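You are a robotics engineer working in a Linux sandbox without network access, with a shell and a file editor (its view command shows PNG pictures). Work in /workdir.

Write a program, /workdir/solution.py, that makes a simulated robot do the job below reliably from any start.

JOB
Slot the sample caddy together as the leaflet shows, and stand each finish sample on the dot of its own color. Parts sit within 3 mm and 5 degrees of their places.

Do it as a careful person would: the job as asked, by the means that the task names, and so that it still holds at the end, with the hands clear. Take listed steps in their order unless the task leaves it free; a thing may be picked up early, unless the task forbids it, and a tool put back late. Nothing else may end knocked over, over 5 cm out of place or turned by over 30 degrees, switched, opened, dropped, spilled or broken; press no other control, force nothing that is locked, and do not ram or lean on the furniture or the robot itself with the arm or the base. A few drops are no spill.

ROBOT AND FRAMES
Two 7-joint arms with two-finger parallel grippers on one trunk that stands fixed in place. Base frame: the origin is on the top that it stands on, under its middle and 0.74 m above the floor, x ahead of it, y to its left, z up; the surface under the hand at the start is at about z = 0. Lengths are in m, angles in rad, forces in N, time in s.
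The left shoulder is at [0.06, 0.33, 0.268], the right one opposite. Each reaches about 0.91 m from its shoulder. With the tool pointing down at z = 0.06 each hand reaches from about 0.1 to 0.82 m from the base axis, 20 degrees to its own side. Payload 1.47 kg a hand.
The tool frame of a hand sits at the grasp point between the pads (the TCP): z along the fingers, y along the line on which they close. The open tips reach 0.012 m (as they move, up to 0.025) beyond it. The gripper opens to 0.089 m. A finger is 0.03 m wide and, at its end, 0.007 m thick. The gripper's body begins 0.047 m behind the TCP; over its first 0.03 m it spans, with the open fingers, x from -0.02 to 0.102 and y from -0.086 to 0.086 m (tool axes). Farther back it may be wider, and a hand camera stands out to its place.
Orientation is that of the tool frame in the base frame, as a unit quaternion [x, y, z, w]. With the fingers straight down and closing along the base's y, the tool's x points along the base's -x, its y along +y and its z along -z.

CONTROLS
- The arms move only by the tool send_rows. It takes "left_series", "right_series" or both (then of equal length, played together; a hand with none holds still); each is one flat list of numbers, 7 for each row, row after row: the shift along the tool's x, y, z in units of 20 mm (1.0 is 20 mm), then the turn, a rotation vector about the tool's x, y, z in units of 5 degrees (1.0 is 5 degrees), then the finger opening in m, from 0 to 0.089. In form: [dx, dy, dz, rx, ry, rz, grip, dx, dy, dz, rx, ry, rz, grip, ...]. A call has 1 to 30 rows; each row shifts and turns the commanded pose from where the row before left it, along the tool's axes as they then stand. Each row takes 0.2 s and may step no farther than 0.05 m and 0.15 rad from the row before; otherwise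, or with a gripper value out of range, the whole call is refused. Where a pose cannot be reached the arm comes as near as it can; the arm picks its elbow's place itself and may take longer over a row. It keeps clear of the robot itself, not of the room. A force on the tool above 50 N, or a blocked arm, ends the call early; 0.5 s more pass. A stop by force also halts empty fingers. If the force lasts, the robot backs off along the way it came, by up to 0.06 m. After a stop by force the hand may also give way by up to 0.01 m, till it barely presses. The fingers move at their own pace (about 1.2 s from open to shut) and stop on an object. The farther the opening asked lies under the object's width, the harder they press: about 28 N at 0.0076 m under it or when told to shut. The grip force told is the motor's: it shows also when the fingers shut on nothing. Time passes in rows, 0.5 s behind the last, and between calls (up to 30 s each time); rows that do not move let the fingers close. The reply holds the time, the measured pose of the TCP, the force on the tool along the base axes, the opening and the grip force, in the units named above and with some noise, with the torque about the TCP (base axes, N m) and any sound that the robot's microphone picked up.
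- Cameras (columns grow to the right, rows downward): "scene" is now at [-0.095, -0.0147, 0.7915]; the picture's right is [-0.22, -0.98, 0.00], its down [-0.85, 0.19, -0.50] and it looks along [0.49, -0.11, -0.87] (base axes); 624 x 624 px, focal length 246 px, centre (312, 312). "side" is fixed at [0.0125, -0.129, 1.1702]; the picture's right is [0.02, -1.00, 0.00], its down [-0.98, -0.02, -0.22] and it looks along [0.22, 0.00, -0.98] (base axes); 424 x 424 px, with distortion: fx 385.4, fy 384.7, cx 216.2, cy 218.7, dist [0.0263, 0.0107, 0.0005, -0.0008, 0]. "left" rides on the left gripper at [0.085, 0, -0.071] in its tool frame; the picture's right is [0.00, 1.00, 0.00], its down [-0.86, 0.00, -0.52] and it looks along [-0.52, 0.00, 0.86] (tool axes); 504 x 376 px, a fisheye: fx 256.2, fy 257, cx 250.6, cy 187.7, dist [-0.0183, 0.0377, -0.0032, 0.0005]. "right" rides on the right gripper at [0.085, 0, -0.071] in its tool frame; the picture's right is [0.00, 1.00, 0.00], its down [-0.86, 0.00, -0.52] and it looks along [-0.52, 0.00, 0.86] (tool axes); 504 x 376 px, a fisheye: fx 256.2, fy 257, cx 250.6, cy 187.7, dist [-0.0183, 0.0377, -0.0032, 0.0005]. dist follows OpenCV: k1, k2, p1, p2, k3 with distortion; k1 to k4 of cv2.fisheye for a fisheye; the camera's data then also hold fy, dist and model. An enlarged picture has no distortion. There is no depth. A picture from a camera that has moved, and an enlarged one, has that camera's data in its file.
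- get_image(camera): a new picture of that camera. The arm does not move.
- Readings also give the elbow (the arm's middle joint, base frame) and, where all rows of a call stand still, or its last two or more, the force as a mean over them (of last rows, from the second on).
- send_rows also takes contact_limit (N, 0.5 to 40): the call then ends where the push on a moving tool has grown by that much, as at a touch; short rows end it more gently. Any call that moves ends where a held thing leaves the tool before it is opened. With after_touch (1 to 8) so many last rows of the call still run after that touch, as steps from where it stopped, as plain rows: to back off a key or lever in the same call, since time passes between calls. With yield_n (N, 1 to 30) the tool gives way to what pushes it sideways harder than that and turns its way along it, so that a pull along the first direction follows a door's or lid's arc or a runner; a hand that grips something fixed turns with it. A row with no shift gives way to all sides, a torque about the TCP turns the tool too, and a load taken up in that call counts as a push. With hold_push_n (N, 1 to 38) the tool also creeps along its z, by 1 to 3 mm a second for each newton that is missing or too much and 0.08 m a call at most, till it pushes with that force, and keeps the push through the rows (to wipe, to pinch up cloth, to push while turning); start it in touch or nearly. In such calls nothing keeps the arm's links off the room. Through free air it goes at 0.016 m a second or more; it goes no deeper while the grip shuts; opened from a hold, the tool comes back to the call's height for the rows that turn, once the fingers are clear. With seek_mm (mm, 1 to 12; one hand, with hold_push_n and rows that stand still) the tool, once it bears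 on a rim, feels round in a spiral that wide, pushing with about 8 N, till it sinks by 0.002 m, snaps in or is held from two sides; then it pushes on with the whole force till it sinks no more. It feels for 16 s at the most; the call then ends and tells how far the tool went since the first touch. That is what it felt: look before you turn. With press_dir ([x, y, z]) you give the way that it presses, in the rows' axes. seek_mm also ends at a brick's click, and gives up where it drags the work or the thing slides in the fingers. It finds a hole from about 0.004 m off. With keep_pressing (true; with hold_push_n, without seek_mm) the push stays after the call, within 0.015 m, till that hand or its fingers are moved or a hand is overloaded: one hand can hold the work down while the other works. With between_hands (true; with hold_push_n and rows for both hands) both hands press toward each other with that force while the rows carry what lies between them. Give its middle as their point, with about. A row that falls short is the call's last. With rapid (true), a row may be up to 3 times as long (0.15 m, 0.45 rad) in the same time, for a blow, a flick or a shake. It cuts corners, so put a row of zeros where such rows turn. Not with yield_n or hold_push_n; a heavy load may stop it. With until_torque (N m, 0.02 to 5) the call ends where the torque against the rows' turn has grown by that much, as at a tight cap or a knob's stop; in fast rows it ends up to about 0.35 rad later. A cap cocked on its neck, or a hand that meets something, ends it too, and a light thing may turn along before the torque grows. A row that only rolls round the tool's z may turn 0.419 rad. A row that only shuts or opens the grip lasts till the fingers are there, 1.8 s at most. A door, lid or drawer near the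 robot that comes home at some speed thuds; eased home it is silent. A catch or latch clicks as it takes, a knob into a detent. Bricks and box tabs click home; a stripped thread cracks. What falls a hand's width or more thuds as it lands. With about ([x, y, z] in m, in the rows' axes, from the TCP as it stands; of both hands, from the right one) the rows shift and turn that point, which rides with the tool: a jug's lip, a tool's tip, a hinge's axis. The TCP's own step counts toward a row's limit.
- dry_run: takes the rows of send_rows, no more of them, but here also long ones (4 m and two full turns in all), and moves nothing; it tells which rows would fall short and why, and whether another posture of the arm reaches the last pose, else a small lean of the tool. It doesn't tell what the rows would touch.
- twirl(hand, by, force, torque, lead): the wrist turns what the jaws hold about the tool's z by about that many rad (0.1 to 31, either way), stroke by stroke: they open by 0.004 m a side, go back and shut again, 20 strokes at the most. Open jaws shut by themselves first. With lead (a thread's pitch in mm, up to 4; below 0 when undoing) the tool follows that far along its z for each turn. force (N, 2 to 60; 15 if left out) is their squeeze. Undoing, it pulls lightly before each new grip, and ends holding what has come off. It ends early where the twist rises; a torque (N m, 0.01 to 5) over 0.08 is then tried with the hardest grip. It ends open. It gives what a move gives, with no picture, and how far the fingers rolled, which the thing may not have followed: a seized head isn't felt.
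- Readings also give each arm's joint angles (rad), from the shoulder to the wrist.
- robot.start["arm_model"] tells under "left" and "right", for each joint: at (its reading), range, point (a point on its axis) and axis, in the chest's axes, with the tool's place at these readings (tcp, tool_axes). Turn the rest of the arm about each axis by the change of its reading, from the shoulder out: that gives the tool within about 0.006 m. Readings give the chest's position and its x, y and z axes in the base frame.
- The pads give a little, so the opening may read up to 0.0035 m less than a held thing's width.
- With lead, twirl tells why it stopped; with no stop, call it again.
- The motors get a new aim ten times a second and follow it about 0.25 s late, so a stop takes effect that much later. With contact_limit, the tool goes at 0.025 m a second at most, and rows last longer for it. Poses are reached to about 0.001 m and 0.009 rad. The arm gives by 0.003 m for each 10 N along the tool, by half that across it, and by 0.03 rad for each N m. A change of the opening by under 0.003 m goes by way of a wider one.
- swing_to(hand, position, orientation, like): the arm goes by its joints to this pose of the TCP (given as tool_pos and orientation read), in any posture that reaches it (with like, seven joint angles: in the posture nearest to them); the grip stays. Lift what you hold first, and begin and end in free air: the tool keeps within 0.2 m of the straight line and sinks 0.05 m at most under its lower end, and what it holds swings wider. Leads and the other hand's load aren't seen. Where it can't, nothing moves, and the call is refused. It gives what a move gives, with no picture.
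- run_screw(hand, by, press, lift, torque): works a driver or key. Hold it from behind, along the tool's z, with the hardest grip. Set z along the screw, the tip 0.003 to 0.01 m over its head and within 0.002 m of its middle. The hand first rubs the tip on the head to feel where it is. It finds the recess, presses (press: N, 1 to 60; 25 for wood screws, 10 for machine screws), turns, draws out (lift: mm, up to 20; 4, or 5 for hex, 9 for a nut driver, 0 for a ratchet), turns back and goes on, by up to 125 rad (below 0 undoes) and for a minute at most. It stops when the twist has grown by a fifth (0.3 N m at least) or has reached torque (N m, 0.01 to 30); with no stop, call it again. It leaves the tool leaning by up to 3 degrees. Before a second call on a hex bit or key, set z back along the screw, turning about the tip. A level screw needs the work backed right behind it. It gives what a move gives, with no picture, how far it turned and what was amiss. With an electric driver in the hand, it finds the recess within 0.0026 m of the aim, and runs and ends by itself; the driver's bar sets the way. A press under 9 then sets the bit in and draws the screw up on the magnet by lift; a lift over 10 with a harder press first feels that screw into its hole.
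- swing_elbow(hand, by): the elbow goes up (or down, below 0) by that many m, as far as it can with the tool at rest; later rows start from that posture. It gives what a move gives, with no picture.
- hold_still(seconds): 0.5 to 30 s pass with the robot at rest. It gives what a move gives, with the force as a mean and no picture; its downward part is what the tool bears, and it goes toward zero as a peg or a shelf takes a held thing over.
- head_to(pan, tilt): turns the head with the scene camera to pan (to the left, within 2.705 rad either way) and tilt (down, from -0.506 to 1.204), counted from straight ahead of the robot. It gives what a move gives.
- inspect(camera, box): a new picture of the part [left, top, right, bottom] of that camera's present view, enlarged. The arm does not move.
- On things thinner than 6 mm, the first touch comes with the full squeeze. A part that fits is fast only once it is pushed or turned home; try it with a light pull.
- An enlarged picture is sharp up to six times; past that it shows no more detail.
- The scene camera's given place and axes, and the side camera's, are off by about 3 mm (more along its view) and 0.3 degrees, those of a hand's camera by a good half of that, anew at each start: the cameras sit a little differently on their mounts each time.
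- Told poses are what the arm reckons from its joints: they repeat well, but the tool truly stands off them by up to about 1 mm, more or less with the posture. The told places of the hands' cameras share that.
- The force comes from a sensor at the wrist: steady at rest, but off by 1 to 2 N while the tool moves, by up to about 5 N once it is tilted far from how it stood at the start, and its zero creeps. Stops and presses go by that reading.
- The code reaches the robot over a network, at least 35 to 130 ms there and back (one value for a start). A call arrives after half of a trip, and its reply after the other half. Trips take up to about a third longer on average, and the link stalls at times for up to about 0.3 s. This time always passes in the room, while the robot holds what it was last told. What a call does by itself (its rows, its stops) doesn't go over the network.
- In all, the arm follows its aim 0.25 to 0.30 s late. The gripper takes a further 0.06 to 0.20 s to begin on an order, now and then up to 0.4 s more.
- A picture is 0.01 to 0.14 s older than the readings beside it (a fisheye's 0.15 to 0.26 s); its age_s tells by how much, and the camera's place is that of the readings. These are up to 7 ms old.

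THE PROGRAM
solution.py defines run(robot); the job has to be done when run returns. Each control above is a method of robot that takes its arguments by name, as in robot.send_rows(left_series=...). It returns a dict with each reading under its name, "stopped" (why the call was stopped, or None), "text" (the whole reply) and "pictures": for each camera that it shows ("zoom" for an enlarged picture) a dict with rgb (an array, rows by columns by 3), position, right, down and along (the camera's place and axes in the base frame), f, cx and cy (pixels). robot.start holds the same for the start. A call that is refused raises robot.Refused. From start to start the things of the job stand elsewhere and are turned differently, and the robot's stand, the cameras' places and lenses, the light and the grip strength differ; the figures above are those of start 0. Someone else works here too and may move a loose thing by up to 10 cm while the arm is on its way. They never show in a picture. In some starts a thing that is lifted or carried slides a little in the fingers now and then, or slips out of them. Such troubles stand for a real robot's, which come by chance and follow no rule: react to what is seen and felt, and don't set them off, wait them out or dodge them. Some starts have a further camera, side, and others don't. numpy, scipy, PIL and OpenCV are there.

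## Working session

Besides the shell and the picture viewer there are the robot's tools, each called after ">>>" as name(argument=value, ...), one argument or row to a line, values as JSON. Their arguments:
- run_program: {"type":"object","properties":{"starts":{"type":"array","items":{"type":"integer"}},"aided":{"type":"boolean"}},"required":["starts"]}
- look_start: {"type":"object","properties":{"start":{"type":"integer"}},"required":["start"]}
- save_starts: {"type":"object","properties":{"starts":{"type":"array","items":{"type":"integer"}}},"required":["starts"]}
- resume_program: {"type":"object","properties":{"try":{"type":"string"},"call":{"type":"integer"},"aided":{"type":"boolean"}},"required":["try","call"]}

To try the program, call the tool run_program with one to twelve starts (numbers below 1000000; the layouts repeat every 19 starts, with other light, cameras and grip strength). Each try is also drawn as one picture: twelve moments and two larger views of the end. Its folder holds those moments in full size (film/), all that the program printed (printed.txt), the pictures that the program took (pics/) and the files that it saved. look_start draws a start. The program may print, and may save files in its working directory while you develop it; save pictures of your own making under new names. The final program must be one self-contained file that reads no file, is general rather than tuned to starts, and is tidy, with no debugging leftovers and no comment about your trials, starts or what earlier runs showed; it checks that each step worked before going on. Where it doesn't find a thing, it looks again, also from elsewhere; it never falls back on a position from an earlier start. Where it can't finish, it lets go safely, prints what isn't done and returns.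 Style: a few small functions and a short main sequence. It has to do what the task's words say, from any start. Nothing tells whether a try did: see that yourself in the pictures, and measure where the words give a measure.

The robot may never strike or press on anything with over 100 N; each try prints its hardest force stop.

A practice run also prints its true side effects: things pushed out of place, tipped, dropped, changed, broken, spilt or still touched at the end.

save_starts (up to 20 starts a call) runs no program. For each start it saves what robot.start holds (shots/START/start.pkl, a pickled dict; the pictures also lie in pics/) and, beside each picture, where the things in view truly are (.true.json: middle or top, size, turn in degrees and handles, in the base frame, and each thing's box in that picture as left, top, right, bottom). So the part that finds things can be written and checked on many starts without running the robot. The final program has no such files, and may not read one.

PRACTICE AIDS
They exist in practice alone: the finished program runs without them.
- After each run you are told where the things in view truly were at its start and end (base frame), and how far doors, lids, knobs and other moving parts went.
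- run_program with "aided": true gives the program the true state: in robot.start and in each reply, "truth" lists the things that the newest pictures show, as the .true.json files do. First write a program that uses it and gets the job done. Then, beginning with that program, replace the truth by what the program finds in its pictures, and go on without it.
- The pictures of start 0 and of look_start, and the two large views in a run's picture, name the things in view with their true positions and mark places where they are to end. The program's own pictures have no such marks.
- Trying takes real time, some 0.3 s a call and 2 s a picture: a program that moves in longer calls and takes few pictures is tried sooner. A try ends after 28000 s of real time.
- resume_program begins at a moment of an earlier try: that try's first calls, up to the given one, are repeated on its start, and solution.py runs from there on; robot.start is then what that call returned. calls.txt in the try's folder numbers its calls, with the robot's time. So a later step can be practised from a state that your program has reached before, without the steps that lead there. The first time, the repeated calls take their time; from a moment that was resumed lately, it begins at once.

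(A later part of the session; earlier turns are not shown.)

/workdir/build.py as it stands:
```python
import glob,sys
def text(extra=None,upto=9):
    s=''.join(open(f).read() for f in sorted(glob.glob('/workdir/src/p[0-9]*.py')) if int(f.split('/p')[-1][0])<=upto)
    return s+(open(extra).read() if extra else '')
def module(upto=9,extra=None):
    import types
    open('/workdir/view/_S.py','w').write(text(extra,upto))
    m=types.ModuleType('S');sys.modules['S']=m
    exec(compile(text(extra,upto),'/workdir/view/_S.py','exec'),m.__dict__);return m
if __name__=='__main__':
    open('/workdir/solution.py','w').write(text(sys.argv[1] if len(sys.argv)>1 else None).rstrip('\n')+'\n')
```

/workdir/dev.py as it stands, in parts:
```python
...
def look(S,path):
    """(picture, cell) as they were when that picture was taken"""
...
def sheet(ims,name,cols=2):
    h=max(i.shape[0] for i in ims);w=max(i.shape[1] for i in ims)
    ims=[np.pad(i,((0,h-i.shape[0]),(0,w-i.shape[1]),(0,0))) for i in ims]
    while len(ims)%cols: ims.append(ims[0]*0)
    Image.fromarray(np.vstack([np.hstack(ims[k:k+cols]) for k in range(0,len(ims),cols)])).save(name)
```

>>> run_program(
  starts=[12,3],
  aided=true,
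)

```text
start 12: the program ran to its end; ended at 370 s after 228 calls; force stops 0; side effects: caddy side1 is still touched; picture: runs/014_start12/film.png
truly, at the start (base frame, m): short divider middle [0.372, 0.198, 0.036], turned -6.0 degrees; short divider middle [0.376, 0.237, 0.036], turned -6.0 degrees; short divider middle [0.38, 0.277, 0.036], turned -6.0 degrees; short divider middle [0.384, 0.317, 0.036], turned -6.0 degrees; long side middle [0.333, -0.175, 0.031], turned -6.0 degrees; long side middle [0.328, -0.22, 0.031], turned -6.0 degrees; handle panel middle [0.323, -0.265, 0.069], turned -6.0 degrees; corner clip middle [0.061, -0.219, 0.011], turned 23.0 degrees; corner clip middle [0.26, -0.446, 0.011], turned 177.0 degrees; corner clip middle [0.172, -0.089, 0.011], turned -27.0 degrees; corner clip middle [0.073, -0.166, 0.011], turned -159.0 degrees; white finish sample middle [0.306, -0.39, 0.04], turned 96.0 degrees; yellow finish sample middle [0.467, 0.376, 0.04], turned -146.0 degrees; red finish sample middle [0.495, -0.052, 0.04], turned 59.0 degrees; grey finish sample middle [0.164, 0.306, 0.04], turned 17.0 degrees; brown finish sample middle [0.554, 0.25, 0.04], turned 76.0 degrees
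truly, at the end (base frame, m): short divider middle [0.343, -0.083, 0.04], turned -6.0 degrees; short divider middle [0.349, -0.019, 0.04], turned -6.0 degrees; short divider middle [0.356, 0.045, 0.04], turned -6.0 degrees; short divider middle [0.363, 0.107, 0.086], turned -5.0 degrees; long side middle [0.408, 0.006, 0.089], turned 85.0 degrees; long side middle [0.299, 0.019, 0.108], turned 84.0 degrees; handle panel middle [0.323, -0.265, 0.069], turned -6.0 degrees; corner clip middle [0.061, -0.219, 0.011], turned 23.0 degrees; corner clip middle [0.26, -0.446, 0.011], turned 177.0 degrees; corner clip middle [0.172, -0.089, 0.011], turned -27.0 degrees; corner clip middle [0.073, -0.166, 0.011], turned -159.0 degrees; white finish sample middle [0.306, -0.39, 0.04], turned 96.0 degrees; yellow finish sample middle [0.467, 0.376, 0.04], turned -146.0 degrees; red finish sample middle [0.495, -0.052, 0.04], turned 59.0 degrees; grey finish sample middle [0.164, 0.306, 0.04], turned 17.0 degrees; brown finish sample middle [0.554, 0.25, 0.04], turned 76.0 degrees
FAILED 5 the caddy is not seen well
calls [228] cpu 31.566521653

start 3: the program ran to its end; ended at 417 s after 252 calls; force stops 0; side effects: caddy clip0 is still touched; picture: runs/014_start3/film.png
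truly, at the start (base frame, m): short divider middle [0.372, 0.298, 0.036], turned -6.0 degrees; short divider middle [0.376, 0.337, 0.036], turned -6.0 degrees; short divider middle [0.38, 0.377, 0.036], turned -6.0 degrees; short divider middle [0.384, 0.417, 0.036], turned -6.0 degrees; long side middle [0.333, -0.075, 0.031], turned -6.0 degrees; long side middle [0.328, -0.12, 0.031], turned -6.0 degrees; handle panel middle [0.323, -0.165, 0.069], turned -6.0 degrees; corner clip middle [0.195, 0.058, 0.011], turned 117.0 degrees; corner clip middle [0.16, -0.042, 0.011], turned -54.0 degrees; corner clip middle [0.132, -0.145, 0.011], turned -25.0 degrees; corner clip middle [0.131, -0.232, 0.011], turned 122.0 degrees; white finish sample middle [0.272, -0.272, 0.04], turned -57.0 degrees; yellow finish sample middle [0.339, 0.508, 0.04], turned 89.0 degrees; red finish sample middle [0.511, -0.199, 0.04], turned 30.0 degrees; grey finish sample middle [0.21, 0.13, 0.04], turned 101.0 degrees; brown finish sample middle [0.5, 0.131, 0.04], turned 95.0 degrees
truly, at the end (base frame, m): short divider middle [0.361, 0.21, 0.04], turned -6.0 degrees; short divider middle [0.355, 0.146, 0.04], turned -6.0 degrees; short divider middle [0.348, 0.082, 0.04], turned -6.0 degrees; short divider middle [0.342, 0.018, 0.04], turned 174.0 degrees; long side middle [0.406, 0.109, 0.045], turned 84.0 degrees; long side middle [0.297, 0.119, 0.045], turned -96.0 degrees; handle panel middle [0.352, 0.114, 0.083], turned 84.0 degrees; corner clip middle [0.415, 0.204, 0.09], turned 174.0 degrees; corner clip middle [0.16, -0.042, 0.011], turned -54.0 degrees; corner clip middle [0.132, -0.145, 0.011], turned -25.0 degrees; corner clip middle [0.131, -0.232, 0.011],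 turned 122.0 degrees; white finish sample middle [0.272, -0.272, 0.04], turned -57.0 degrees; yellow finish sample middle [0.339, 0.508, 0.04], turned 89.0 degrees; red finish sample middle [0.511, -0.199, 0.04], turned 30.0 degrees; grey finish sample middle [0.21, 0.13, 0.04], turned 101.0 degrees; brown finish sample middle [0.5, 0.131, 0.04], turned 95.0 degrees
FAILED 7 the corner clip does not go in
calls [252] cpu 36.96476191
```

```bash
cd /workdir && awk '/===== 3/,0' runs/014_start12/log.txt | cut -c1-260
```

```text
25 #131 ===== 3 short divider
25 #131 plan short divider at [384.13 316.48  16.    -5.87] arm left grip [-0.  0. 45.  0.  0.  0.] q [ 0.05 -0.5  -0.01  2.52 -0.01  1.12 -0.06]
25 #132     swing_to right 217.0 [ 606.6 -138.6  779.8] F [-0.6, 0.3, -0.1] gap 0.0129 0.1   
26 #133     swing_to left 221.5 [384.2 316.4 225.3] F [0.4, -0.1, 0.2] gap 0.0888 0.1   
26 #134     send_rows left 223.4 [384.3 316.4 225.2] F [0.4, 0.0, 0.3] gap 0.0237 0.0   
26 #136     picture left
26 #136 track short divider [384.62 316.33  16.1    0.06  -0.06 173.78] share 0.96 shown 0.98 moved [-0.51  0.1   0.1  -0.04 -0.04 -0.35]
26 #137     send_rows left 230.4 [384.1 316.6 105.7] F [0.0, 0.1, 0.2] gap 0.0237 0.0 {'contact_limit': 6}  
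26 #139     picture left
26 #139 locate short divider [384.63 316.79  16.2    0.03  -0.02 174.  ] share 0.86 shown 1.00 moved [ 0.04 -0.46  0.1   0.02  0.02  0.21]
26 #139 track short divider [384.63 316.79  16.2    0.03  -0.02 174.  ] share 0.86 shown 1.00 moved [ 0.04 -0.46  0.1   0.02  0.02  0.21]
26 #140     send_rows left 234.2 [384.6 316.7  61.6] F [0.3, 0.1, 0.2] gap 0.0237 0.0 {'contact_limit': 6}  
26 #141     send_rows left 235.6 [384.5 316.7  61.4] F [0.2, 0.0, 0.4] gap 0.006 22.6   
26 #142     send_rows left 237.5 [384.4 316.7 225.6] F [0.1, 0.2, -0.3] gap 0.006 22.6   
26 #143     swing_to left 240.1 [362.2 108.9 225.1] F [0.4, 0.0, -0.1] gap 0.006 22.5   
26 #145     picture left
27 #145 track short divider [362.06 108.87 180.07   0.31   0.42 174.37] share 0.96 shown 0.87 moved [ 0.43  0.06  0.58  0.09 -0.32  0.08]
27 #145   refine caddy [353.11  13.48  20.71  -0.09  -0.11  -5.79] share 0.95 shown 0.94 moved [-0.06  0.92  0.71 -0.09 -0.12  0.02]
27 #145 line_up part off seat [  0.38   0.45 159.51   0.2   -0.31   0.16] lag [-0.43 -0.77  0.1  -0.12 -0.12 -0.08]
27 #146     send_rows left 248.6 [362.4 109.   81.3] F [0.2, 0.3, -0.2] gap 0.006 21.8 {'contact_limit': 6}  
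27 #148     picture left
27 #148 track short divider [363.06 109.26  35.88  -0.67   0.18 174.39] share 0.94 shown 0.89 moved [-0.08 -0.01 -0.04  0.01  0.19  0.11]
27 #148   refine caddy [353.25  13.63  20.48  -0.16  -0.09  -5.73] share 0.93 shown 0.68 moved [ 0.07  1.08  0.48 -0.15 -0.1   0.08]
27 #148 line_up part off seat [-0.24 -0.09 15.65 -0.06  0.35  0.12] lag [-0.34 -0.01 -0.01  0.01 -0.11 -0.13]
27 #149     send_rows left 251.6 [362.4 108.8  65.4] F [-0.3, 0.4, 1.0] gap 0.006 22.4 {'contact_limit': 8} stopped in row 2 (left hand): touch stopped in row 2 (left hand): the force on the tool changed by as much as was asked; the commanded pose now lies on 
27 #151     picture left
27 #151 track short divider [363.98 108.91  19.35  -1.42   0.06 174.41] share 0.95 shown 0.87 moved [-0.6  -0.05 -0.82 -0.1   0.48  0.12]
27 #151   refine caddy [352.94  13.57  20.39  -0.15  -0.18  -5.67] share 0.90 shown 0.58 moved [-0.23  0.99  0.39 -0.15 -0.18  0.14]
27 #151 line_up part off seat [-1.57  0.04 -0.8  -0.15  0.75  0.08] lag [ 0.22  0.18  0.   -0.    0.   -0.  ]
27 #152     send_rows left 254.4 [362.6 108.6  65.4] F [0.1, 0.2, 0.1] gap 0.0129 0.0   
27 #153     send_rows left 256.3 [362.7 110.  227.1] F [0.1, 0.2, -0.4] gap 0.0129 0.0   
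27 #155     picture left
27 #155   refine short divider [362.66 108.93  19.46  -0.31   0.45 174.3 ] share 1.00 shown 1.00 moved [ 0.21 -0.84 -0.54  0.28  0.22  0.11]
27 #155 ===== 4 long side
27 #155 plan long side at [ 333.54 -176.5     6.     -6.03] arm left grip [-64.   0.  47.   0.   0.   0.] q [ 0.87  0.51  0.16  1.38 -0.08  1.25  0.93]
27 #156     swing_to left 260.5 [ 397.4 -182.6  217.2] F [0.1, 0.1, -0.1] gap 0.0129 0.0   
27 #157     send_rows left 262.6 [ 397.4 -182.6  217.2] F [0.1, 0.1, 0.1] gap 0.024 0.1   
27 #159     picture left
27 #159 locate long side [ 333.15 -174.87    6.06    0.03   -0.    174.36] share 0.73 shown 1.00 moved [ 0.55 -1.58  0.06 -0.   -0.02  0.39]
27 #159 track long side [ 333.15 -174.87    6.06    0.03   -0.    174.36] share 0.73 shown 1.00 moved [ 0.55 -1.58  0.06 -0.   -0.02  0.39]
28 #160     send_rows left 269.6 [ 396.7 -181.    97.7] F [0.2, 0.1, 0.0] gap 0.024 0.0 {'contact_limit': 6}  
28 #162     picture left
28 #162 track long side [ 332.62 -175.39    5.94    0.01   -0.26  174.06] share 0.96 shown 0.94 moved [ 0.48  0.58 -0.12 -0.17  0.01 -0.3 ]
28 #163     send_rows left 273.2 [ 396.3 -182.5   53.1] F [0.5, -0.1, 0.6] gap 0.024 0.0 {'contact_limit': 6}  
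28 #164     send_rows left 274.6 [ 396.3 -182.5   53.2] F [0.3, 0.2, 0.4] gap 0.006 22.2   
28 #165     send_rows left 276.5 [ 396.5 -181.8  217.4] F [0.2, 0.2, -0.5] gap 0.006 22.1   
28 #166     swing_to left 278.8 [414.4  71.1 217.7] F [0.3, 0.2, -0.1] gap 0.006 22.5   
28 #168     picture left
28 #168 track long side [407.87   7.76 170.82   0.4    0.45 -95.76] share 0.92 shown 0.58 moved [-0.04 -0.01  1.59 -0.07  0.38  0.06]
28 #168   refine caddy [352.76  13.33  19.35  -0.16   0.14  -5.94] share 0.81 shown 0.78 moved [-0.39  0.72 -0.65 -0.17  0.13 -0.13]
28 #168 line_up part off seat [  0.27   0.04 151.6    0.07   0.7    0.18] lag [ 0.16 -0.09  0.18  0.09  0.07  0.03]
28 #169     send_rows left 284.6 [413.9  71.8 119.9] F [0.3, 0.4, 0.0] gap 0.006 22.9 {'contact_limit': 6}  
28 #171     picture left
28 #171 track long side [407.78   8.28  73.04   0.69   0.69 -95.75] share 0.88 shown 0.63 moved [-0.2   0.01 -1.69 -0.06  0.72  0.09]
28 #171   refine caddy [352.64  13.59  19.89  -0.11   0.04  -5.91] share 0.79 shown 0.63 moved [-0.54  0.97 -0.11 -0.11  0.04 -0.1 ]
28 #171 line_up part off seat [-0.3   0.37 53.19 -0.01  0.97  0.15] lag [ 0.06 -0.16  0.1   0.09  0.21 -0.16]
28 #172     send_rows left 289.2 [414.2  71.7  67. ] F [0.0, 0.5, 1.0] gap 0.006 22.6 {'contact_limit': 8} stopped in row 3 (left hand): touch stopped in row 3 (left hand): the force on the tool changed by as much as was asked; the commanded pose now lies on t
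28 #174     picture left
29 #174 locate long side [407.78   7.46  21.85  -0.5   -0.42 -95.83] share 0.80 shown 0.58 moved [ 0.06 -0.17  1.39 -0.16 -0.64  0.01]
29 #174 track long side [407.78   7.46  21.85  -0.5   -0.42 -95.83] share 0.80 shown 0.58 moved [ 0.06 -0.17  1.39 -0.16 -0.64  0.01]
29 #174   refine caddy [352.81  13.28  19.91  -0.01   0.09  -5.95] share 0.85 shown 0.51 moved [-0.34  0.69 -0.09 -0.01  0.09 -0.15]
29 #174 line_up part off seat [ 0.09  0.28  2.03  0.07 -0.57  0.12] lag [ 0.  0.  0.  0. -0.  0.]
29 #175     send_rows left 292.2 [414.2  71.7  67. ] F [0.2, 0.3, 0.2] gap 0.0129 0.1   
29 #176     send_rows left 294.0 [413.9  72.3 216.7] F [0.2, 0.7, 0.0] gap 0.0129 0.0   
29 #178     picture left
29 #178   refine long side [407.84   7.39  21.76  -0.41  -0.01 -95.87] share 0.62 shown 0.99 moved [-0.39  0.01  1.76 -0.24 -0.27 -0.06]
29 #178 ===== 5 long side
29 #178 plan long side at [ 328.81 -221.25    6.     -6.03] arm right grip [-74.57   0.    55.66   0.   -25.     0.  ] q [ 0.37 -0.03 -0.17  2.06  0.12  1.53  0.28]
29 #179     swing_to left 297.8 [605.7 140.8 780.7] F [0.4, 0.0, 0.1] gap 0.0129 0.1   
29 #180     swing_to right 300.8 [ 403.8 -229.1  225.9] F [-0.1, -0.2, -0.2] gap 0.0129 0.1   
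29 #181     swing_to right 302.0 [ 403.7 -228.9  225.9] F [-0.2, -0.5, 0.0] gap 0.0129 0.0   
29 #182     send_rows right 303.3 [ 403.7 -228.9  225.8] F [0.1, -0.2, -0.1] gap 0.024 0.0   
29 #184     picture right
29 #184 track long side [ 328.88 -220.49    5.95   -0.05    0.43  174.1 ] share 0.98 shown 0.97 moved [ 0.   -0.76 -0.05  0.28  0.05  0.13]
29 #185     send_rows right 310.0 [ 403.7 -227.7  106.2] F [0.1, -0.3, -0.1] gap 0.024 0.1 {'contact_limit': 6}  
29 #187     picture right
30 #187 track long side [ 329.19 -220.95    6.11   -0.28    0.03  174.13] share 0.95 shown 1.00 moved [-0.35  0.43  0.16 -0.27  0.14  0.03]
30 #188     send_rows right 313.7 [ 403.7 -228.5   61.7] F [0.0, -0.1, 0.0] gap 0.024 0.1 {'contact_limit': 6}  
30 #189     send_rows right 315.1 [ 403.7 -228.8   61.7] F [0.0, 0.0, 0.2] gap 0.006 22.4   
30 #190     send_rows right 317.0 [ 403.6 -228.8  226.1] F [-0.1, 0.1, -0.7] gap 0.006 21.9   
30 #191     swing_to right 319.5 [306.8  92.4 225.3] F [-0.3, -0.4, -0.9] gap 0.006 22.1   
30 #193     picture right
30 #193 track long side [300.54  16.75 168.63   0.56   0.89 -95.42] share 0.95 shown 0.72 moved [ 1.39  0.3  -0.49 -0.2   0.69  0.22]
30 #193   refine caddy [353.73  13.54  20.88  -0.16   0.18  -5.85] share 0.88 shown 0.87 moved [ 0.55  1.03  0.88 -0.17  0.17 -0.04]
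30 #193 line_up part off seat [  2.66   1.33 147.59  -0.08   1.07   0.42] lag [-1.26  1.    0.74  0.1   0.2  -0.19]
30 #194     send_rows right 326.1 [306.3  96.1 131.7] F [-0.2, -0.5, -1.1] gap 0.006 21.8 {'contact_limit': 6}  
30 #196     picture right
30 #196 locate long side [300.01  25.92  59.53   8.91   7.89 -95.82] share 0.94 shown 0.99 moved [ -5.3   -0.02 -16.93  -0.03  10.55   0.02]
30 #196 track long side [299.64  20.09  77.96  -0.8   -0.7  -95.97] share 0.87 shown 0.72 moved [ 0.54  0.27  1.51 -0.12 -0.96  0.19]
30 #196   refine caddy [353.83  13.53  20.83  -0.22   0.21  -5.84] share 0.84 shown 0.81 moved [ 0.65  1.03  0.83 -0.23  0.2  -0.03]
30 #196 line_up part off seat [-0.79  0.23 56.94  0.18 -0.72 -0.13] lag [-0.08 -0.44  0.07  0.06  0.06 -0.02]
30 #197     send_rows right 330.9 [306.7  95.4  75.6] F [-0.2, -0.4, 0.3] gap 0.006 22.5 {'contact_limit': 8} stopped in row 3 (right hand): touch stopped in row 3 (right hand): the force on the tool changed by as much as was asked; the commanded pose now lies
30 #199     picture right
31 #199 locate long side [300.53  30.85   1.75  11.36  10.15 -95.63] share 0.90 shown 0.99 moved [-10.42   0.   -18.92   0.05  13.73  -0.01]
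31 #199 track long side [300.53  30.85   1.75  11.36  10.15 -95.63] share 0.90 shown 0.99 moved [-10.42   0.   -18.92   0.05  13.73  -0.01]
31 #199   refine caddy [353.78  13.99  20.93  -0.27   0.14  -5.95] share 0.63 shown 0.73 moved [ 0.55  1.49  0.93 -0.27  0.13 -0.14]
31 #199 line_up part off seat [-11.35   0.33 -19.25   0.18  13.79  -0.17] lag [ 0.09 -0.01 -0.04  0.    0.   -0.  ]
31 #200     send_rows right 333.6 [306.7  95.2 131.9] F [-0.4, -0.3, -0.9] gap 0.006 21.6   
31 #201     send_rows right 334.7 [308.3 101.4 133. ] F [0.5, -0.2, -0.6] gap 0.006 22.2 {'contact_limit': 6}  
31 #203     picture right
31 #203 track long side [300.55  19.59  75.38  -0.75  -0.43 -95.82] share 0.90 shown 0.99 moved [ 1.48 -0.02 -0.74 -0.05 -0.56  0.02]
31 #203   refine caddy [354.07  14.09  20.66  -0.2    0.08  -5.89] share 0.80 shown 0.83 moved [ 0.83  1.62  0.66 -0.2   0.07 -0.09]
31 #203 line_up part off seat [ 0.22  1.13 54.66 -0.09 -0.55  0.07] lag [-0.11  0.36  0.    0.04  0.09 -0.06]
31 #204     send_rows right 338.2 [307.7 102.9 105.2] F [-1.4, -0.1, -0.8] gap 0.006 22.2 {'contact_limit': 8} stopped in row 3 (right hand): touch stopped in row 3 (right hand): the force on the tool changed by as much as was asked; the commanded pose now lie
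31 #205     send_rows right 344.6 [306.9 102.   75.7] F [-0.8, -0.3, 1.0] gap 0.006 22.3 {'hold_push_n': 10, 'seek_mm': 3, 'press_dir': [0.614524893978329, -0.0014012951485403713, 0.7888961852188349]} stopped in row 1 (right hand): it sank and bears again, or 
31 #206     send_rows right 345.5 [307.  102.1  75.6] F [-1.5, -2.1, 5.1] gap 0.006 22.1 {'contact_limit': 8}  
31 #208     picture right
31 #208 track long side [300.65  25.39  16.73   1.68   0.8  -95.84] share 0.96 shown 0.99 moved [-2.56 -0.01  1.42 -0.12 -0.05  0.02]
31 #208   refine caddy [352.39  13.2   19.98   0.01  -0.04  -6.52] share 0.51 shown 0.79 moved [-0.74  0.57 -0.02  0.02 -0.04 -0.72]
31 #208 line_up part off seat [-6.23  2.21 -3.21  0.42  1.57  0.68] lag [-0.92  0.09 -1.61 -0.   -0.   -0.  ]
31 #209     send_rows right 347.8 [306.8 101.6 131.6] F [0.0, -0.1, -1.1] gap 0.006 22.5   
31 #210     send_rows right 348.6 [307.   98.6 131.3] F [0.0, 0.1, -1.1] gap 0.006 22.3 {'contact_limit': 6}  
31 #212     picture right
31 #212 track long side [298.75  19.27  75.13  -0.09  -0.15 -96.48] share 0.93 shown 0.99 moved [ 1.33 -0.02  0.26 -0.1  -0.17  0.02]
31 #212   refine caddy [354.02  14.31  20.65  -0.32   0.25  -5.87] share 0.84 shown 0.82 moved [ 0.76  1.83  0.65 -0.33  0.23 -0.06]
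31 #212 line_up part off seat [ 1.04 -0.71 54.25  0.28  0.19 -0.61] lag [-0.06  0.19  0.35  0.11 -0.05 -0.12]
31 #213     send_rows right 352.6 [307.3 101.6  91.1] F [-0.7, -0.2, -1.0] gap 0.006 22.2 {'contact_limit': 8} stopped in row 3 (right hand): touch stopped in row 3 (right hand): the force on the tool changed by as much as was asked; the commanded pose now lie
31 #214     send_rows right 357.3 [307.3 100.9  74.1] F [-1.0, -0.1, 0.7] gap 0.006 22.3 {'hold_push_n': 10, 'seek_mm': 3, 'press_dir': [0.6125255718337195, 0.0014105148379157662, 0.7904495140726365]} stopped in row 1 (right hand): it sank and bears again, or 
31 #215     send_rows right 358.1 [307.3 100.9  74.1] F [-1.6, -2.0, 4.8] gap 0.006 22.3 {'contact_limit': 8}  
31 #217     picture right
31 #217 track long side [300.24  24.25  14.77   1.97   1.72 -95.95] share 0.94 shown 0.99 moved [-0.83 -0.02  0.1  -0.03  0.15  0.02]
31 #217   refine caddy [352.77  13.34  20.05  -0.06  -0.02  -6.36] share 0.54 shown 0.79 moved [-0.38  0.74  0.05 -0.06 -0.03 -0.55]
31 #217 line_up part off seat [-5.04  1.58 -5.25  0.    2.38  0.39] lag [-1.02 -0.   -1.43 -0.08 -0.07  0.03]
31 #218     send_rows right 360.6 [307.6 101.2 132. ] F [-0.2, -0.1, -0.9] gap 0.006 21.8   
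31 #219     send_rows right 361.4 [306.9 100.  132.1] F [-0.2, -0.1, -1.0] gap 0.006 22.1 {'contact_limit': 6}  
31 #221     picture right
31 #221 track long side [298.4   20.17  75.33   0.08  -0.38 -96.49] share 0.90 shown 0.99 moved [ 1.13 -0.03 -0.03 -0.15 -0.19  0.04]
31 #221   refine caddy [353.56  14.15  20.58  -0.14   0.22  -5.72] share 0.83 shown 0.82 moved [ 0.33  1.62  0.58 -0.15  0.21  0.09]
31 #221 line_up part off seat [-0.35 -0.69 54.55  0.51 -0.02 -0.77] lag [-0.01 -0.36 -0.26 -0.12  0.02  0.33]
31 #222     send_rows right 365.8 [307.  102.4  75.6] F [-1.5, -0.7, 5.6] gap 0.006 22.5 {'contact_limit': 8}  
31 #224     picture right
31 #224 track long side [299.56  24.17  18.68   0.22   0.3  -95.96] share 0.94 shown 0.98 moved [-1.47 -0.01  0.51 -0.01  0.12  0.01]
31 #224   refine caddy [353.2   14.34  20.02   0.15   0.03  -5.86] share 0.65 shown 0.75 moved [-0.06  1.78  0.02  0.15  0.04 -0.06]
31 #224 line_up part off seat [-4.3   0.64 -1.39 -0.03  0.18 -0.1 ] lag [0.27 0.09 0.17 0.18 0.02 0.02]
31 #225     send_rows right 368.1 [307.  101.8 128.7] F [-0.7, -0.2, -1.9] gap 0.006 22.0   
31 #226     send_rows right 369.0 [306.9  98.9 128.3] F [-0.3, -0.1, -1.4] gap 0.006 22.0 {'contact_limit': 6}  
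31 #228     picture right
31 #228 track long side [300.42  20.35  73.44   0.22   0.08 -95.5 ] share 0.96 shown 0.99 moved [-0.23 -0.02  0.65 -0.22  0.54  0.03]
32 #228   refine caddy [352.9   12.62  20.27  -0.3    0.02  -5.69] share 0.20 shown 0.82 moved [-0.18  0.04  0.27 -0.3   0.    0.12]
32 #228 line_up FAILED the caddy is not seen well
```

View /workdir/runs/014_start12/film.png

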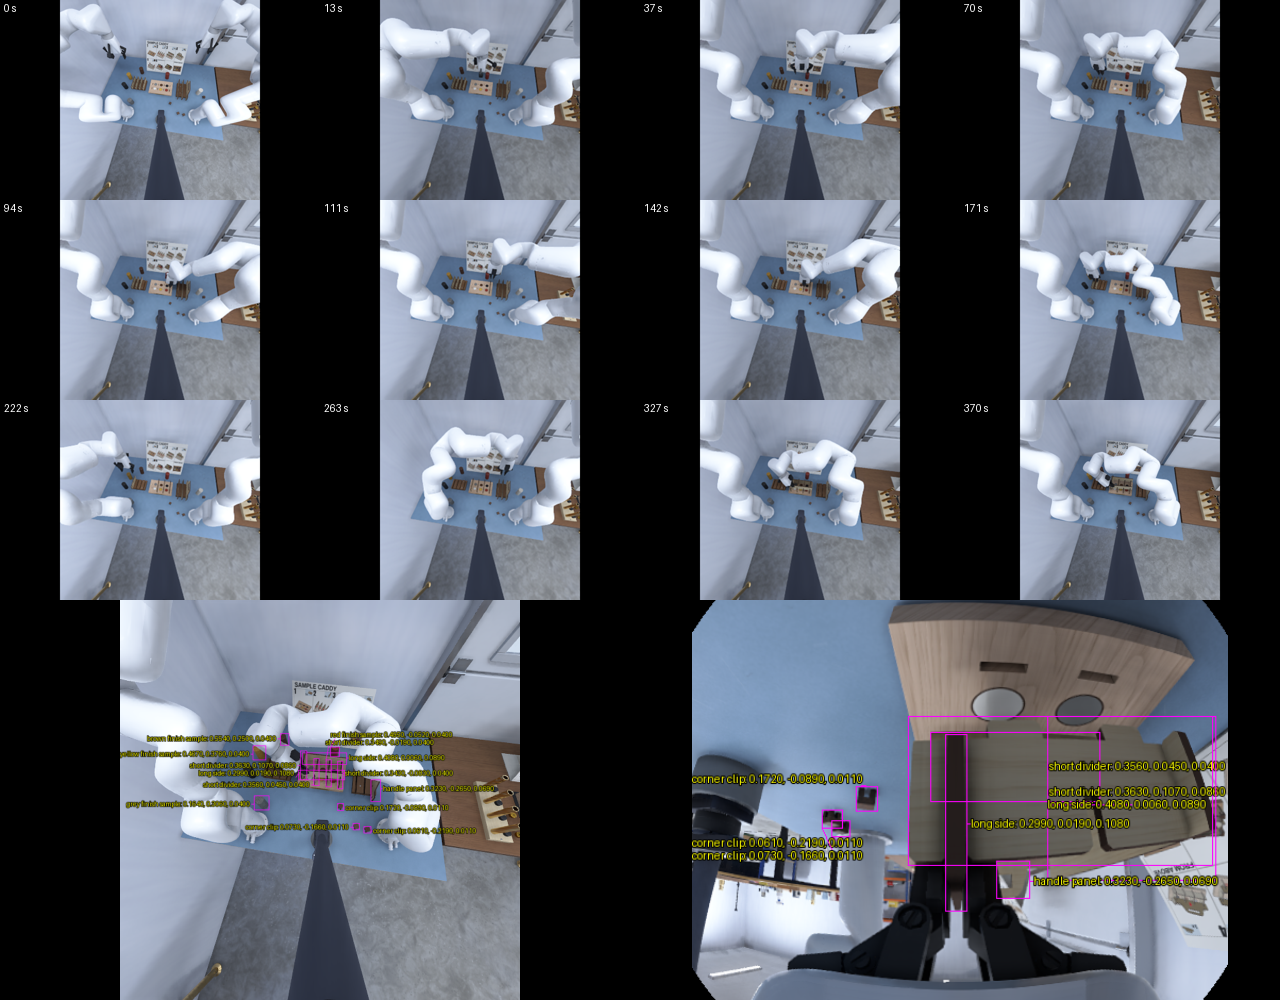

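```bash
cd /workdir && awk '/===== 5/,0' runs/014_start3/log.txt | cut -c1-230 | head -110
```

```text
28 #149 ===== 5 long side
28 #149 plan long side at [ 329.1  -119.68    6.     -5.88] arm left grip [-74.57   0.    55.66   0.   -25.     0.  ] q [0.77 0.68 0.06 1.09 0.25 1.71 0.71]
28 #150     swing_to left 254.8 [ 403.2 -127.4  226. ] F [2.4, 0.4, 1.0] gap 0.0128 0.1   
28 #151     send_rows left 256.0 [ 403.2 -127.3  225.6] F [2.3, 0.1, 0.3] gap 0.024 0.1   
28 #153     picture left
28 #153 track long side [ 327.57 -119.68    5.95   -0.09    0.46  174.12] share 0.91 shown 0.95 moved [ 1.52  0.16 -0.05  0.3   0.08  0.  ]
29 #153 search finish sample [-31.96 -36.59   0.    -0.    -0.     0.  ] share 0.41 shown 0.63
29 #154     send_rows left 262.8 [ 402.2 -126.9  106.2] F [2.1, 0.0, 0.4] gap 0.024 0.1 {'contact_limit': 6}  
29 #156     picture left
29 #156 locate long side [ 328.22 -120.31    6.02   -0.27    0.04  174.16] share 0.88 shown 1.00 moved [-0.71  0.57  0.07 -0.28  0.1   0.04]
29 #156 track long side [ 328.22 -120.31    6.02   -0.27    0.04  174.16] share 0.88 shown 1.00 moved [-0.71  0.57  0.07 -0.28  0.1   0.04]
29 #157     send_rows left 266.6 [ 402.2 -128.    61.9] F [1.7, -0.2, 0.3] gap 0.024 0.1 {'contact_limit': 6}  
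29 #158     send_rows left 268.0 [ 402.2 -127.9   62. ] F [1.7, 0.1, 0.4] gap 0.0059 26.9   
29 #159     send_rows left 269.8 [ 402.5 -127.3  226.1] F [1.7, 0.0, -0.9] gap 0.0059 27.0   
29 #160     swing_to left 271.7 [373.3   7.1 238.9] F [1.2, -0.2, -0.6] gap 0.0059 27.2   
29 #161     swing_to left 273.1 [290.2  46.7 226.2] F [0.3, -0.9, -1.5] gap 0.0059 27.1   
29 #163     picture left
29 #163 track long side [298.5  120.55 165.89  -1.67   1.77  84.07] share 0.97 shown 0.86 moved [-0.36 -0.06 -4.31  0.09  1.96 -0.01]
29 #163   refine caddy [352.43 114.54  19.76   0.16  -0.22  -5.78] share 0.87 shown 0.88 moved [-0.84 -0.3  -0.24  0.17 -0.21  0.15]
29 #163 line_up part off seat [  0.99  -1.27 146.32   0.16   2.39  -0.13] lag [-0.3   0.4  -0.25  0.09  0.25 -0.06]
29 #164     send_rows left 278.8 [289.9  44.3 133. ] F [0.5, -0.7, -1.2] gap 0.0059 26.7 {'contact_limit': 6}  
29 #166     picture left
29 #166 track long side [298.38 120.23  75.37  -0.51  -0.01  83.95] share 0.93 shown 0.86 moved [-0.28 -0.42 -0.03 -0.06  0.09 -0.16]
29 #166   refine caddy [352.35 114.72  19.86   0.2   -0.25  -5.74] share 0.83 shown 0.84 moved [-0.93 -0.13 -0.14  0.21 -0.24  0.19]
29 #166 line_up part off seat [ 0.29 -0.98 55.73 -0.11  0.52 -0.31] lag [-0.24 -0.21  0.15  0.1   0.37  0.11]
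29 #167     send_rows left 283.5 [289.6  44.2  76.7] F [0.8, -0.8, -0.6] gap 0.0059 26.9 {'contact_limit': 8} stopped in row 3 (left hand): touch stopped in row 3 (left hand): the force on the tool changed by as much as was asked;
29 #169     picture left
30 #169 locate long side [296.45 113.37   4.11  -7.41   8.25  84.09] share 0.94 shown 0.98 moved [ -6.85   0.02 -15.62  -0.02  10.14  -0.02]
30 #169 track long side [297.29 119.46  21.38   0.28  -0.52  84.24] share 0.82 shown 0.76 moved [-0.7  -0.2   1.65 -0.19 -0.5  -0.1 ]
30 #169   refine caddy [352.53 115.23  20.35   0.25  -0.05  -5.87] share 0.75 shown 0.69 moved [-0.8   0.4   0.35  0.25 -0.04  0.07]
30 #169 line_up part off seat [-1.44  0.38  1.08 -0.09 -0.27  0.11] lag [ 0.21 -0.13 -0.22 -0.29 -0.23 -0.1 ]
30 #170     send_rows left 286.1 [289.1  44.8  76.8] F [0.5, -0.5, -0.8] gap 0.0128 0.0   
30 #171     send_rows left 287.7 [288.7  43.9 226.7] F [0.8, -0.8, -0.9] gap 0.0128 0.1   
30 #173     picture left
30 #173   refine long side [297.76 121.11  20.14   0.58  -0.79  84.22] share 0.89 shown 0.75 moved [ 0.58  0.89  0.14 -0.09 -0.89  0.15]
30 #173 ===== 6 handle panel
30 #173 plan handle panel at [ 324.49 -164.44    6.     -5.88] arm left grip [-25.   0. 120.   0.   0.   0.] q [ 1.04  0.34 -0.    1.42  0.    1.38  0.94]
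30 #174     swing_to left 291.8 [ 350.1 -167.4  289.7] F [0.1, -0.6, 0.2] gap 0.0128 0.0   
30 #175     send_rows left 293.0 [ 349.8 -166.6  289.7] F [0.2, -0.5, 0.4] gap 0.024 0.1   
30 #177     picture left
30 #177 track handle panel [ 331.46 -165.57    6.04    0.04   -0.17  174.02] share 0.94 shown 1.00 moved [-7.05  0.41  0.04 -0.11 -0.03 -0.1 ]
30 #178     send_rows left 299.7 [ 356.1 -168.5  170.4] F [0.4, -0.3, 0.2] gap 0.024 0.0 {'contact_limit': 6}  
30 #180     picture left
31 #180 track handle panel [ 330.72 -165.52    6.04    0.01   -0.15  173.94] share 0.90 shown 1.00 moved [ 0.75  0.04 -0.01  0.02  0.02 -0.07]
31 #181     send_rows left 303.4 [ 355.8 -167.8  126.3] F [0.5, -0.2, 0.0] gap 0.024 0.1 {'contact_limit': 6}  
31 #182     send_rows left 304.8 [ 355.8 -167.8  126.3] F [0.4, -0.8, 0.2] gap 0.0059 27.6   
31 #183     send_rows left 306.6 [ 355.3 -168.2  289.4] F [0.1, -0.9, -0.9] gap 0.0059 27.6   
31 #184     swing_to left 308.9 [355.6 140.2 289.7] F [0.5, -0.9, -0.5] gap 0.0059 27.3   
31 #186     picture left
31 #186 track handle panel [352.37 111.34 166.35   0.19   0.24 -96.09] share 0.94 shown 0.89 moved [ 3.22  0.02 -3.58 -0.01  0.38  0.05]
31 #186   refine caddy [352.37 113.93  19.48  -0.15  -0.29  -5.73] share 0.88 shown 0.91 moved [-0.83 -0.92 -0.52 -0.13 -0.3   0.2 ]
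31 #186 line_up part off seat [  2.92   1.02 146.86  -0.34   0.4   -0.36] lag [-0.09 -0.08  0.37  0.15 -0.18  0.23]
31 #187     send_rows left 314.6 [354.9 143.2 198.5] F [0.1, -0.1, 0.0] gap 0.0059 27.5 {'contact_limit': 6}  
31 #189     picture left
31 #189 track handle panel [352.74 112.56  74.55   1.55   0.47 -95.47] share 0.96 shown 0.88 moved [ 1.56  0.26 -0.73  0.1   1.24  0.14]
31 #189   refine caddy [352.26 113.9   19.66  -0.21  -0.37  -5.76] share 0.88 shown 0.86 moved [-0.94 -0.95 -0.34 -0.19 -0.38  0.17]
31 #189 line_up part off seat [ 1.48  0.98 54.88  0.23  1.49  0.28] lag [-0.13  0.16  0.26 -0.2   0.05 -0.19]
31 #190     send_rows left 319.0 [355.4 147.4 141.8] F [-0.3, -1.1, 4.1] gap 0.0059 27.6 {'contact_limit': 8}  
31 #192     picture left
32 #192 locate handle panel [352.95 112.8   21.79   1.28   0.38 -95.37] share 0.88 shown 0.90 moved [1.37 0.58 4.4  0.19 0.72 0.3 ]
32 #192 track handle panel [352.95 112.8   21.79   1.28   0.38 -95.37] share 0.88 shown 0.90 moved [1.37 0.58 4.4  0.19 0.72 0.3 ]
32 #192   refine caddy [352.26 113.15  19.5    0.13  -0.33  -5.73] share 0.88 shown 0.79 moved [-0.86 -1.7  -0.5   0.14 -0.32  0.21]
32 #192 line_up part off seat [0.27 0.73 2.29 0.19 0.93 0.35] lag [-0.21  0.56 -2.56  0.05  0.36 -0.23]
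32 #193     send_rows left 322.2 [355.3 147.  141.4] F [0.3, -0.1, 0.5] gap 0.0128 0.0   
32 #194     send_rows left 324.0 [354.4 147.4 289.1] F [0.3, -0.5, 0.4] gap 0.0128 0.1   
32 #196     picture left
32 #196   refine handle panel [352.39 113.36  20.58  -0.52  -0.65 -95.66] share 0.90 shown 0.97 moved [ 1.48 -0.75  0.58  0.12 -0.73  0.27]
32 #196 ===== 7 corner clip
32 #196 plan corner clip at [195.72  58.5   -0.    23.23] arm left grip [-0.  0. 39.  0.  0.  0.] q [ 1.15 -0.56 -0.04  2.61 -0.02  1.1  -0.04]
32 #197     swing_to left 328.6 [195.7  58.6 209. ] F [0.4, 0.1, 0.2] gap 0.0128 0.1   
32 #198     send_rows left 330.1 [195.7  58.5 209. ] F [0.5, -0.1, 0.4] gap 0.0449 0.1   
32 #200     picture left
32 #200 track corner clip [194.73  57.85  -0.04   0.02  -0.01 116.39] share 0.93 shown 0.99 moved [-0.21  1.16 -0.04  0.   -0.02  3.16]
33 #200 search corner clip [-80.69 236.46   0.    -0.    -0.    47.2 ] share 0.67 shown 0.34
33 #201     send_rows left 337.4 [195.   58.5  84. ] F [0.0, -0.3, 0.5] gap 0.0449 0.0 {'contact_limit': 6}  
33 #203     picture left
33 #203 locate corner clip [195.3   57.08  -0.43   0.06  -0.04 117.92] share 0.80 shown 0.99 moved [-0.94 -0.16 -0.38 -0.01 -0.04  1.53]
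33 #203 track corner clip [195.3   57.08  -0.43   0.06  -0.04 117.92] share 0.80 shown 0.99 moved [-0.94 -0.16 -0.38 -0.01 -0.04  1.53]
33 #204     send_rows left 341.1 [195.4  58.   38.6] F [0.1, -0.1, 0.1] gap 0.0449 0.1 {'contact_limit': 6}  
33 #205     send_rows left 342.5 [195.4  58.   38.7] F [0.2, -0.5, 0.6] gap 0.0231 28.1   
33 #206     send_rows left 344.3 [194.9  57.5 208.9] F [0.1, -0.8, 0.2] gap 0.0231 27.5   
33 #207     swing_to left 346.1 [416.9 205.5 209.3] F [0.3, -0.3, 0.0] gap 0.0231 27.7   
33 #209     picture left
33 #209 locate corner clip [414.41 205.34 166.32  -3.19  -0.37 174.4 ] share 0.76 shown 0.78 moved [ 3.33 -0.01 -3.81 -0.25  1.98  0.32]
33 #209 track corner clip [414.41 205.34 166.32  -3.19  -0.37 174.4 ] share 0.76 shown 0.78 moved [ 3.33 -0.01 -3.81 -0.25  1.98  0.32]
34 #209   refine caddy [352.68 113.45  20.49   0.17  -0.04  -5.73] share 0.79 shown 0.84 moved [-0.48 -1.36  0.49  0.17 -0.03  0.2 ]
34 #209 line_up part off seat [  2.68  -2.02 107.52  -0.18   2.05   0.16] lag [ 0.19  0.02 -0.07  0.13  0.08  0.03]
34 #210     send_rows left 352.0 [421.4 202.7 119.2] F [0.3, -0.3, 0.2] gap 0.0231 28.1 {'contact_limit': 6}  
34 #212     picture left
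34 #212 track corner clip [417.56 203.62  77.02   0.51   0.03 174.39] share 0.89 shown 0.75 moved [-0.23 -0.08  0.42 -0.13 -0.56  0.41]
34 #212   refine caddy [352.85 113.46  20.29   0.     0.05  -5.74] share 0.83 shown 0.80 moved [-0.3  -1.33  0.29  0.    0.05  0.19]
34 #212 line_up part off seat [-0.32 -0.18 18.77  0.04 -0.28  0.13] lag [ 0.43  0.36  0.31 -0.11  0.1  -0.09]
34 #213     send_rows left 354.8 [421.  202.7 108.7] F [0.3, -0.8, 1.1] gap 0.0229 28.1 {'contact_limit': 8} stopped in row 2 (left hand): touch stopped in row 2 (left hand): the force on the tool changed by as much as was asked; 
34 #215     picture left
34 #215 track corner clip [418.02 203.39  66.54  -0.41  -0.15 174.29] share 0.91 shown 0.74 moved [-0.37 -0.07  0.3  -0.11  0.1   0.29]
34 #215   refine caddy [352.85 113.14  20.55   0.     0.58  -5.79] share 0.81 shown 0.76 moved [-0.27 -1.65  0.55 -0.03  0.58  0.14]
34 #215 line_up part off seat [-0.25 -0.35  8.59 -0.14  0.84  0.09] lag [ 0.18 -0.22 -0.1  -0.   -0.    0.  ]
34 #216     send_rows left 356.9 [420.7 203.  118.6] F [0.4, -0.1, 0.2] gap 0.0229 28.1   
34 #217     send_rows left 357.8 [421.2 203.  117.9] F [0.4, -0.2, 0.2] gap 0.0229 27.8 {'contact_limit': 6}  
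34 #219     picture left
34 #219 locate corner clip [416.08 203.13  75.12   1.04  -0.29 173.69] share 0.77 shown 0.74 moved [ 0.98  0.34 -0.92 -0.52 -0.07  0.2 ]
34 #219 track corner clip [416.25 203.02  75.31   0.98  -0.23 173.62] share 0.78 shown 0.75 moved [ 0.81  0.44 -0.74 -0.49 -0.03  0.13]
34 #219   refine caddy [352.77 113.21  20.57   0.03   0.5   -5.82] share 0.82 shown 0.80 moved [-0.35 -1.59  0.57  0.01  0.5   0.12]
34 #219 line_up part off seat [ 1.43  0.21 17.2  -0.11 -0.15 -0.56] lag [-0.15 -0.25  0.06 -0.31 -0.19  0.46]
34 #220     send_rows left 360.8 [421.4 203.7 108.8] F [0.0, -0.3, 1.3] gap 0.0229 27.7 {'contact_limit': 8} stopped in row 2 (left hand): touch stopped in row 2 (left hand): the force on the tool changed by as much as was asked; 
34 #221     send_rows left 368.9 [416.6 204.4  96.9] F [0.0, -0.7, 2.1] gap 0.0229 27.4 {'hold_push_n': 10, 'seek_mm': 3, 'press_dir': [0.035650188530801034, -0.007867544975631625, 0.9993333606929045]} stopped in row 1 (left hand)
34 #222     send_rows left 369.7 [416.8 204.4  96.9] F [-0.3, -0.5, 1.3] gap 0.0229 27.8 {'contact_limit': 8}  
34 #224     picture left
35 #224 locate corner clip [413.2  204.54  54.33  -0.31   0.56 174.15] share 0.82 shown 0.50 moved [-0.08  0.13  0.1  -0.18 -0.17  0.13]
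35 #224 track corner clip [413.2  204.54  54.33  -0.31   0.56 174.15] share 0.82 shown 0.50 moved [-0.08  0.13  0.1  -0.18 -0.17  0.13]
```

```bash
cd /workdir && cat > t3.py <<'E'
import build,sys
from dev import *
S=build.module()
ims=[]
for f in sys.argv[1:]:
    p,c=look(S,f); im=np.asarray(p.data['rgb'],np.uint8); ims.append(((im/255.)**0.7*255).astype(np.uint8))
sheet(ims,'view/a.png',3)
E
python3 t3.py runs/014_start12/look_01{68,74,93,96,99}.pkl runs/014_start12/look_0187.pkl; ls runs/014_start3/look_02*
```

```text
runs/014_start3/look_0200.pkl
runs/014_start3/look_0203.pkl
runs/014_start3/look_0209.pkl
runs/014_start3/look_0212.pkl
runs/014_start3/look_0215.pkl
runs/014_start3/look_0219.pkl
runs/014_start3/look_0224.pkl
runs/014_start3/look_0228.pkl
runs/014_start3/look_0233.pkl
runs/014_start3/look_0237.pkl
runs/014_start3/look_0242.pkl
runs/014_start3/look_0246.pkl
runs/014_start3/look_0251.pkl
```

View /workdir/view/a.png

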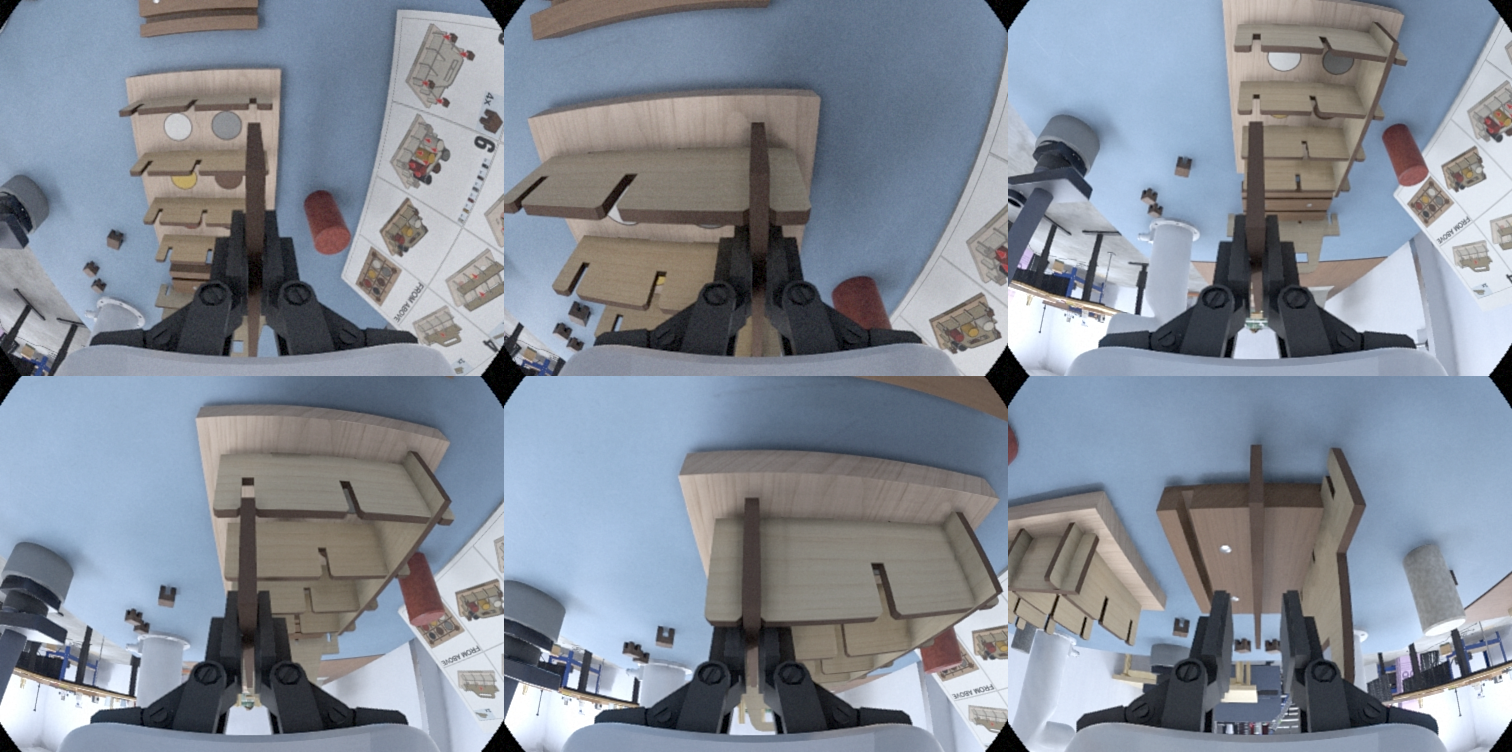

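```bash
cd /workdir && cat > t3.py <<'E'
import build,sys
from dev import *
S=build.module()
ims=[]
for f in sys.argv[1:]:
    p,c=look(S,f); im=np.asarray(p.data['rgb'],np.uint8)[100:300,150:350]; im=cv2.resize(im,None,fx=2.5,fy=2.5,interpolation=cv2.INTER_CUBIC);ims.append(((im/255.)**0.55*255).astype(np.uint8))
sheet(ims,'view/a.png',3)
E
python3 t3.py runs/014_start3/look_02{00,03,09,12,15,24}.pkl; awk '/#224 track/,0' runs/014_start3/log.txt | cut -c1-200 | grep -v picture | head -20
```

```text
35 #224 track corner clip [413.2  204.54  54.33  -0.31   0.56 174.15] share 0.82 shown 0.50 moved [-0.08  0.13  0.1  -0.18 -0.17  0.13]
35 #224   refine caddy [352.39 114.02  20.76  -0.08   0.32  -5.65] share 0.79 shown 0.73 moved [-0.82 -0.82  0.76 -0.1   0.32  0.28]
35 #224 line_up part off seat [ 3.59 -0.01 -3.98  0.26  0.54 -0.19] lag [ 0.3  -0.03  0.03 -0.11  0.01  0.  ]
35 #225     send_rows left 372.1 [416.5 205.  119.2] F [0.1, -0.7, 0.7] gap 0.0229 28.3   
35 #226     send_rows left 372.9 [421.5 204.5 119.4] F [0.5, -0.5, 0.3] gap 0.0229 27.8 {'contact_limit': 6}  
35 #228 locate corner clip [417.19 205.    76.77   0.66   0.21 174.28] share 0.88 shown 0.74 moved [-0.32 -0.07  0.38 -0.1   0.02  0.27]
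35 #228 track corner clip [417.19 205.    76.77   0.66   0.21 174.28] share 0.88 shown 0.74 moved [-0.32 -0.07  0.38 -0.1   0.02  0.27]
35 #228   refine caddy [352.33 113.74  20.41  -0.09  -0.08  -5.56] share 0.85 shown 0.81 moved [-0.85 -1.11  0.41 -0.09 -0.08  0.37]
35 #228 line_up part off seat [-0.8  -1.03 18.43  0.07 -0.51 -0.16] lag [ 0.39 -0.31 -0.15 -0.03 -0.22  0.17]
35 #229     send_rows left 376.4 [420.8 203.5 108.4] F [0.5, -0.3, 1.1] gap 0.0229 27.6 {'contact_limit': 8} stopped in row 2 (left hand): touch stopped in row 2 (left hand): the force on the tool cha
35 #230     send_rows left 384.7 [416.1 205.6  96.9] F [0.1, -0.3, 2.0] gap 0.0229 27.9 {'hold_push_n': 10, 'seek_mm': 3, 'press_dir': [0.01996392903712511, -0.0010391634734040324, 0.9998001608704993]
35 #231     send_rows left 385.5 [416.5 205.5  96.9] F [0.4, -0.7, 1.4] gap 0.0229 27.4 {'contact_limit': 8}  
36 #233 locate corner clip [413.41 205.45  54.49  -0.87   1.15 174.52] share 0.88 shown 0.77 moved [ 0.01 -0.05  0.03 -0.04 -0.32  0.34]
36 #233 track corner clip [413.41 205.45  54.49  -0.87   1.15 174.52] share 0.88 shown 0.77 moved [ 0.01 -0.05  0.03 -0.04 -0.32  0.34]
36 #233   refine caddy [352.25 114.12  20.56  -0.15   0.33  -5.53] share 0.84 shown 0.74 moved [-0.97 -0.74  0.56 -0.17  0.32  0.4 ]
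36 #233 line_up part off seat [ 3.12 -0.71 -3.5   0.56  0.93  0.05] lag [ 0.42  0.16 -0.15  0.01  0.11  0.  ]
36 #234     send_rows left 387.9 [416.5 206.1 118.3] F [0.3, -0.2, 0.5] gap 0.0229 28.0   
36 #235     send_rows left 388.7 [419.5 204.1 118. ] F [0.1, -0.4, -0.1] gap 0.0229 27.5 {'contact_limit': 6}  
36 #237 track corner clip [416.13 204.75  75.94   0.2    0.19 174.61] share 0.91 shown 0.76 moved [ 0.02 -0.15  0.01 -0.21  0.2   0.35]
36 #237   refine caddy [352.36 114.17  20.5   -0.09  -0.04  -5.47] share 0.86 shown 0.79 moved [-0.87 -0.67  0.5  -0.09 -0.05  0.46]
```

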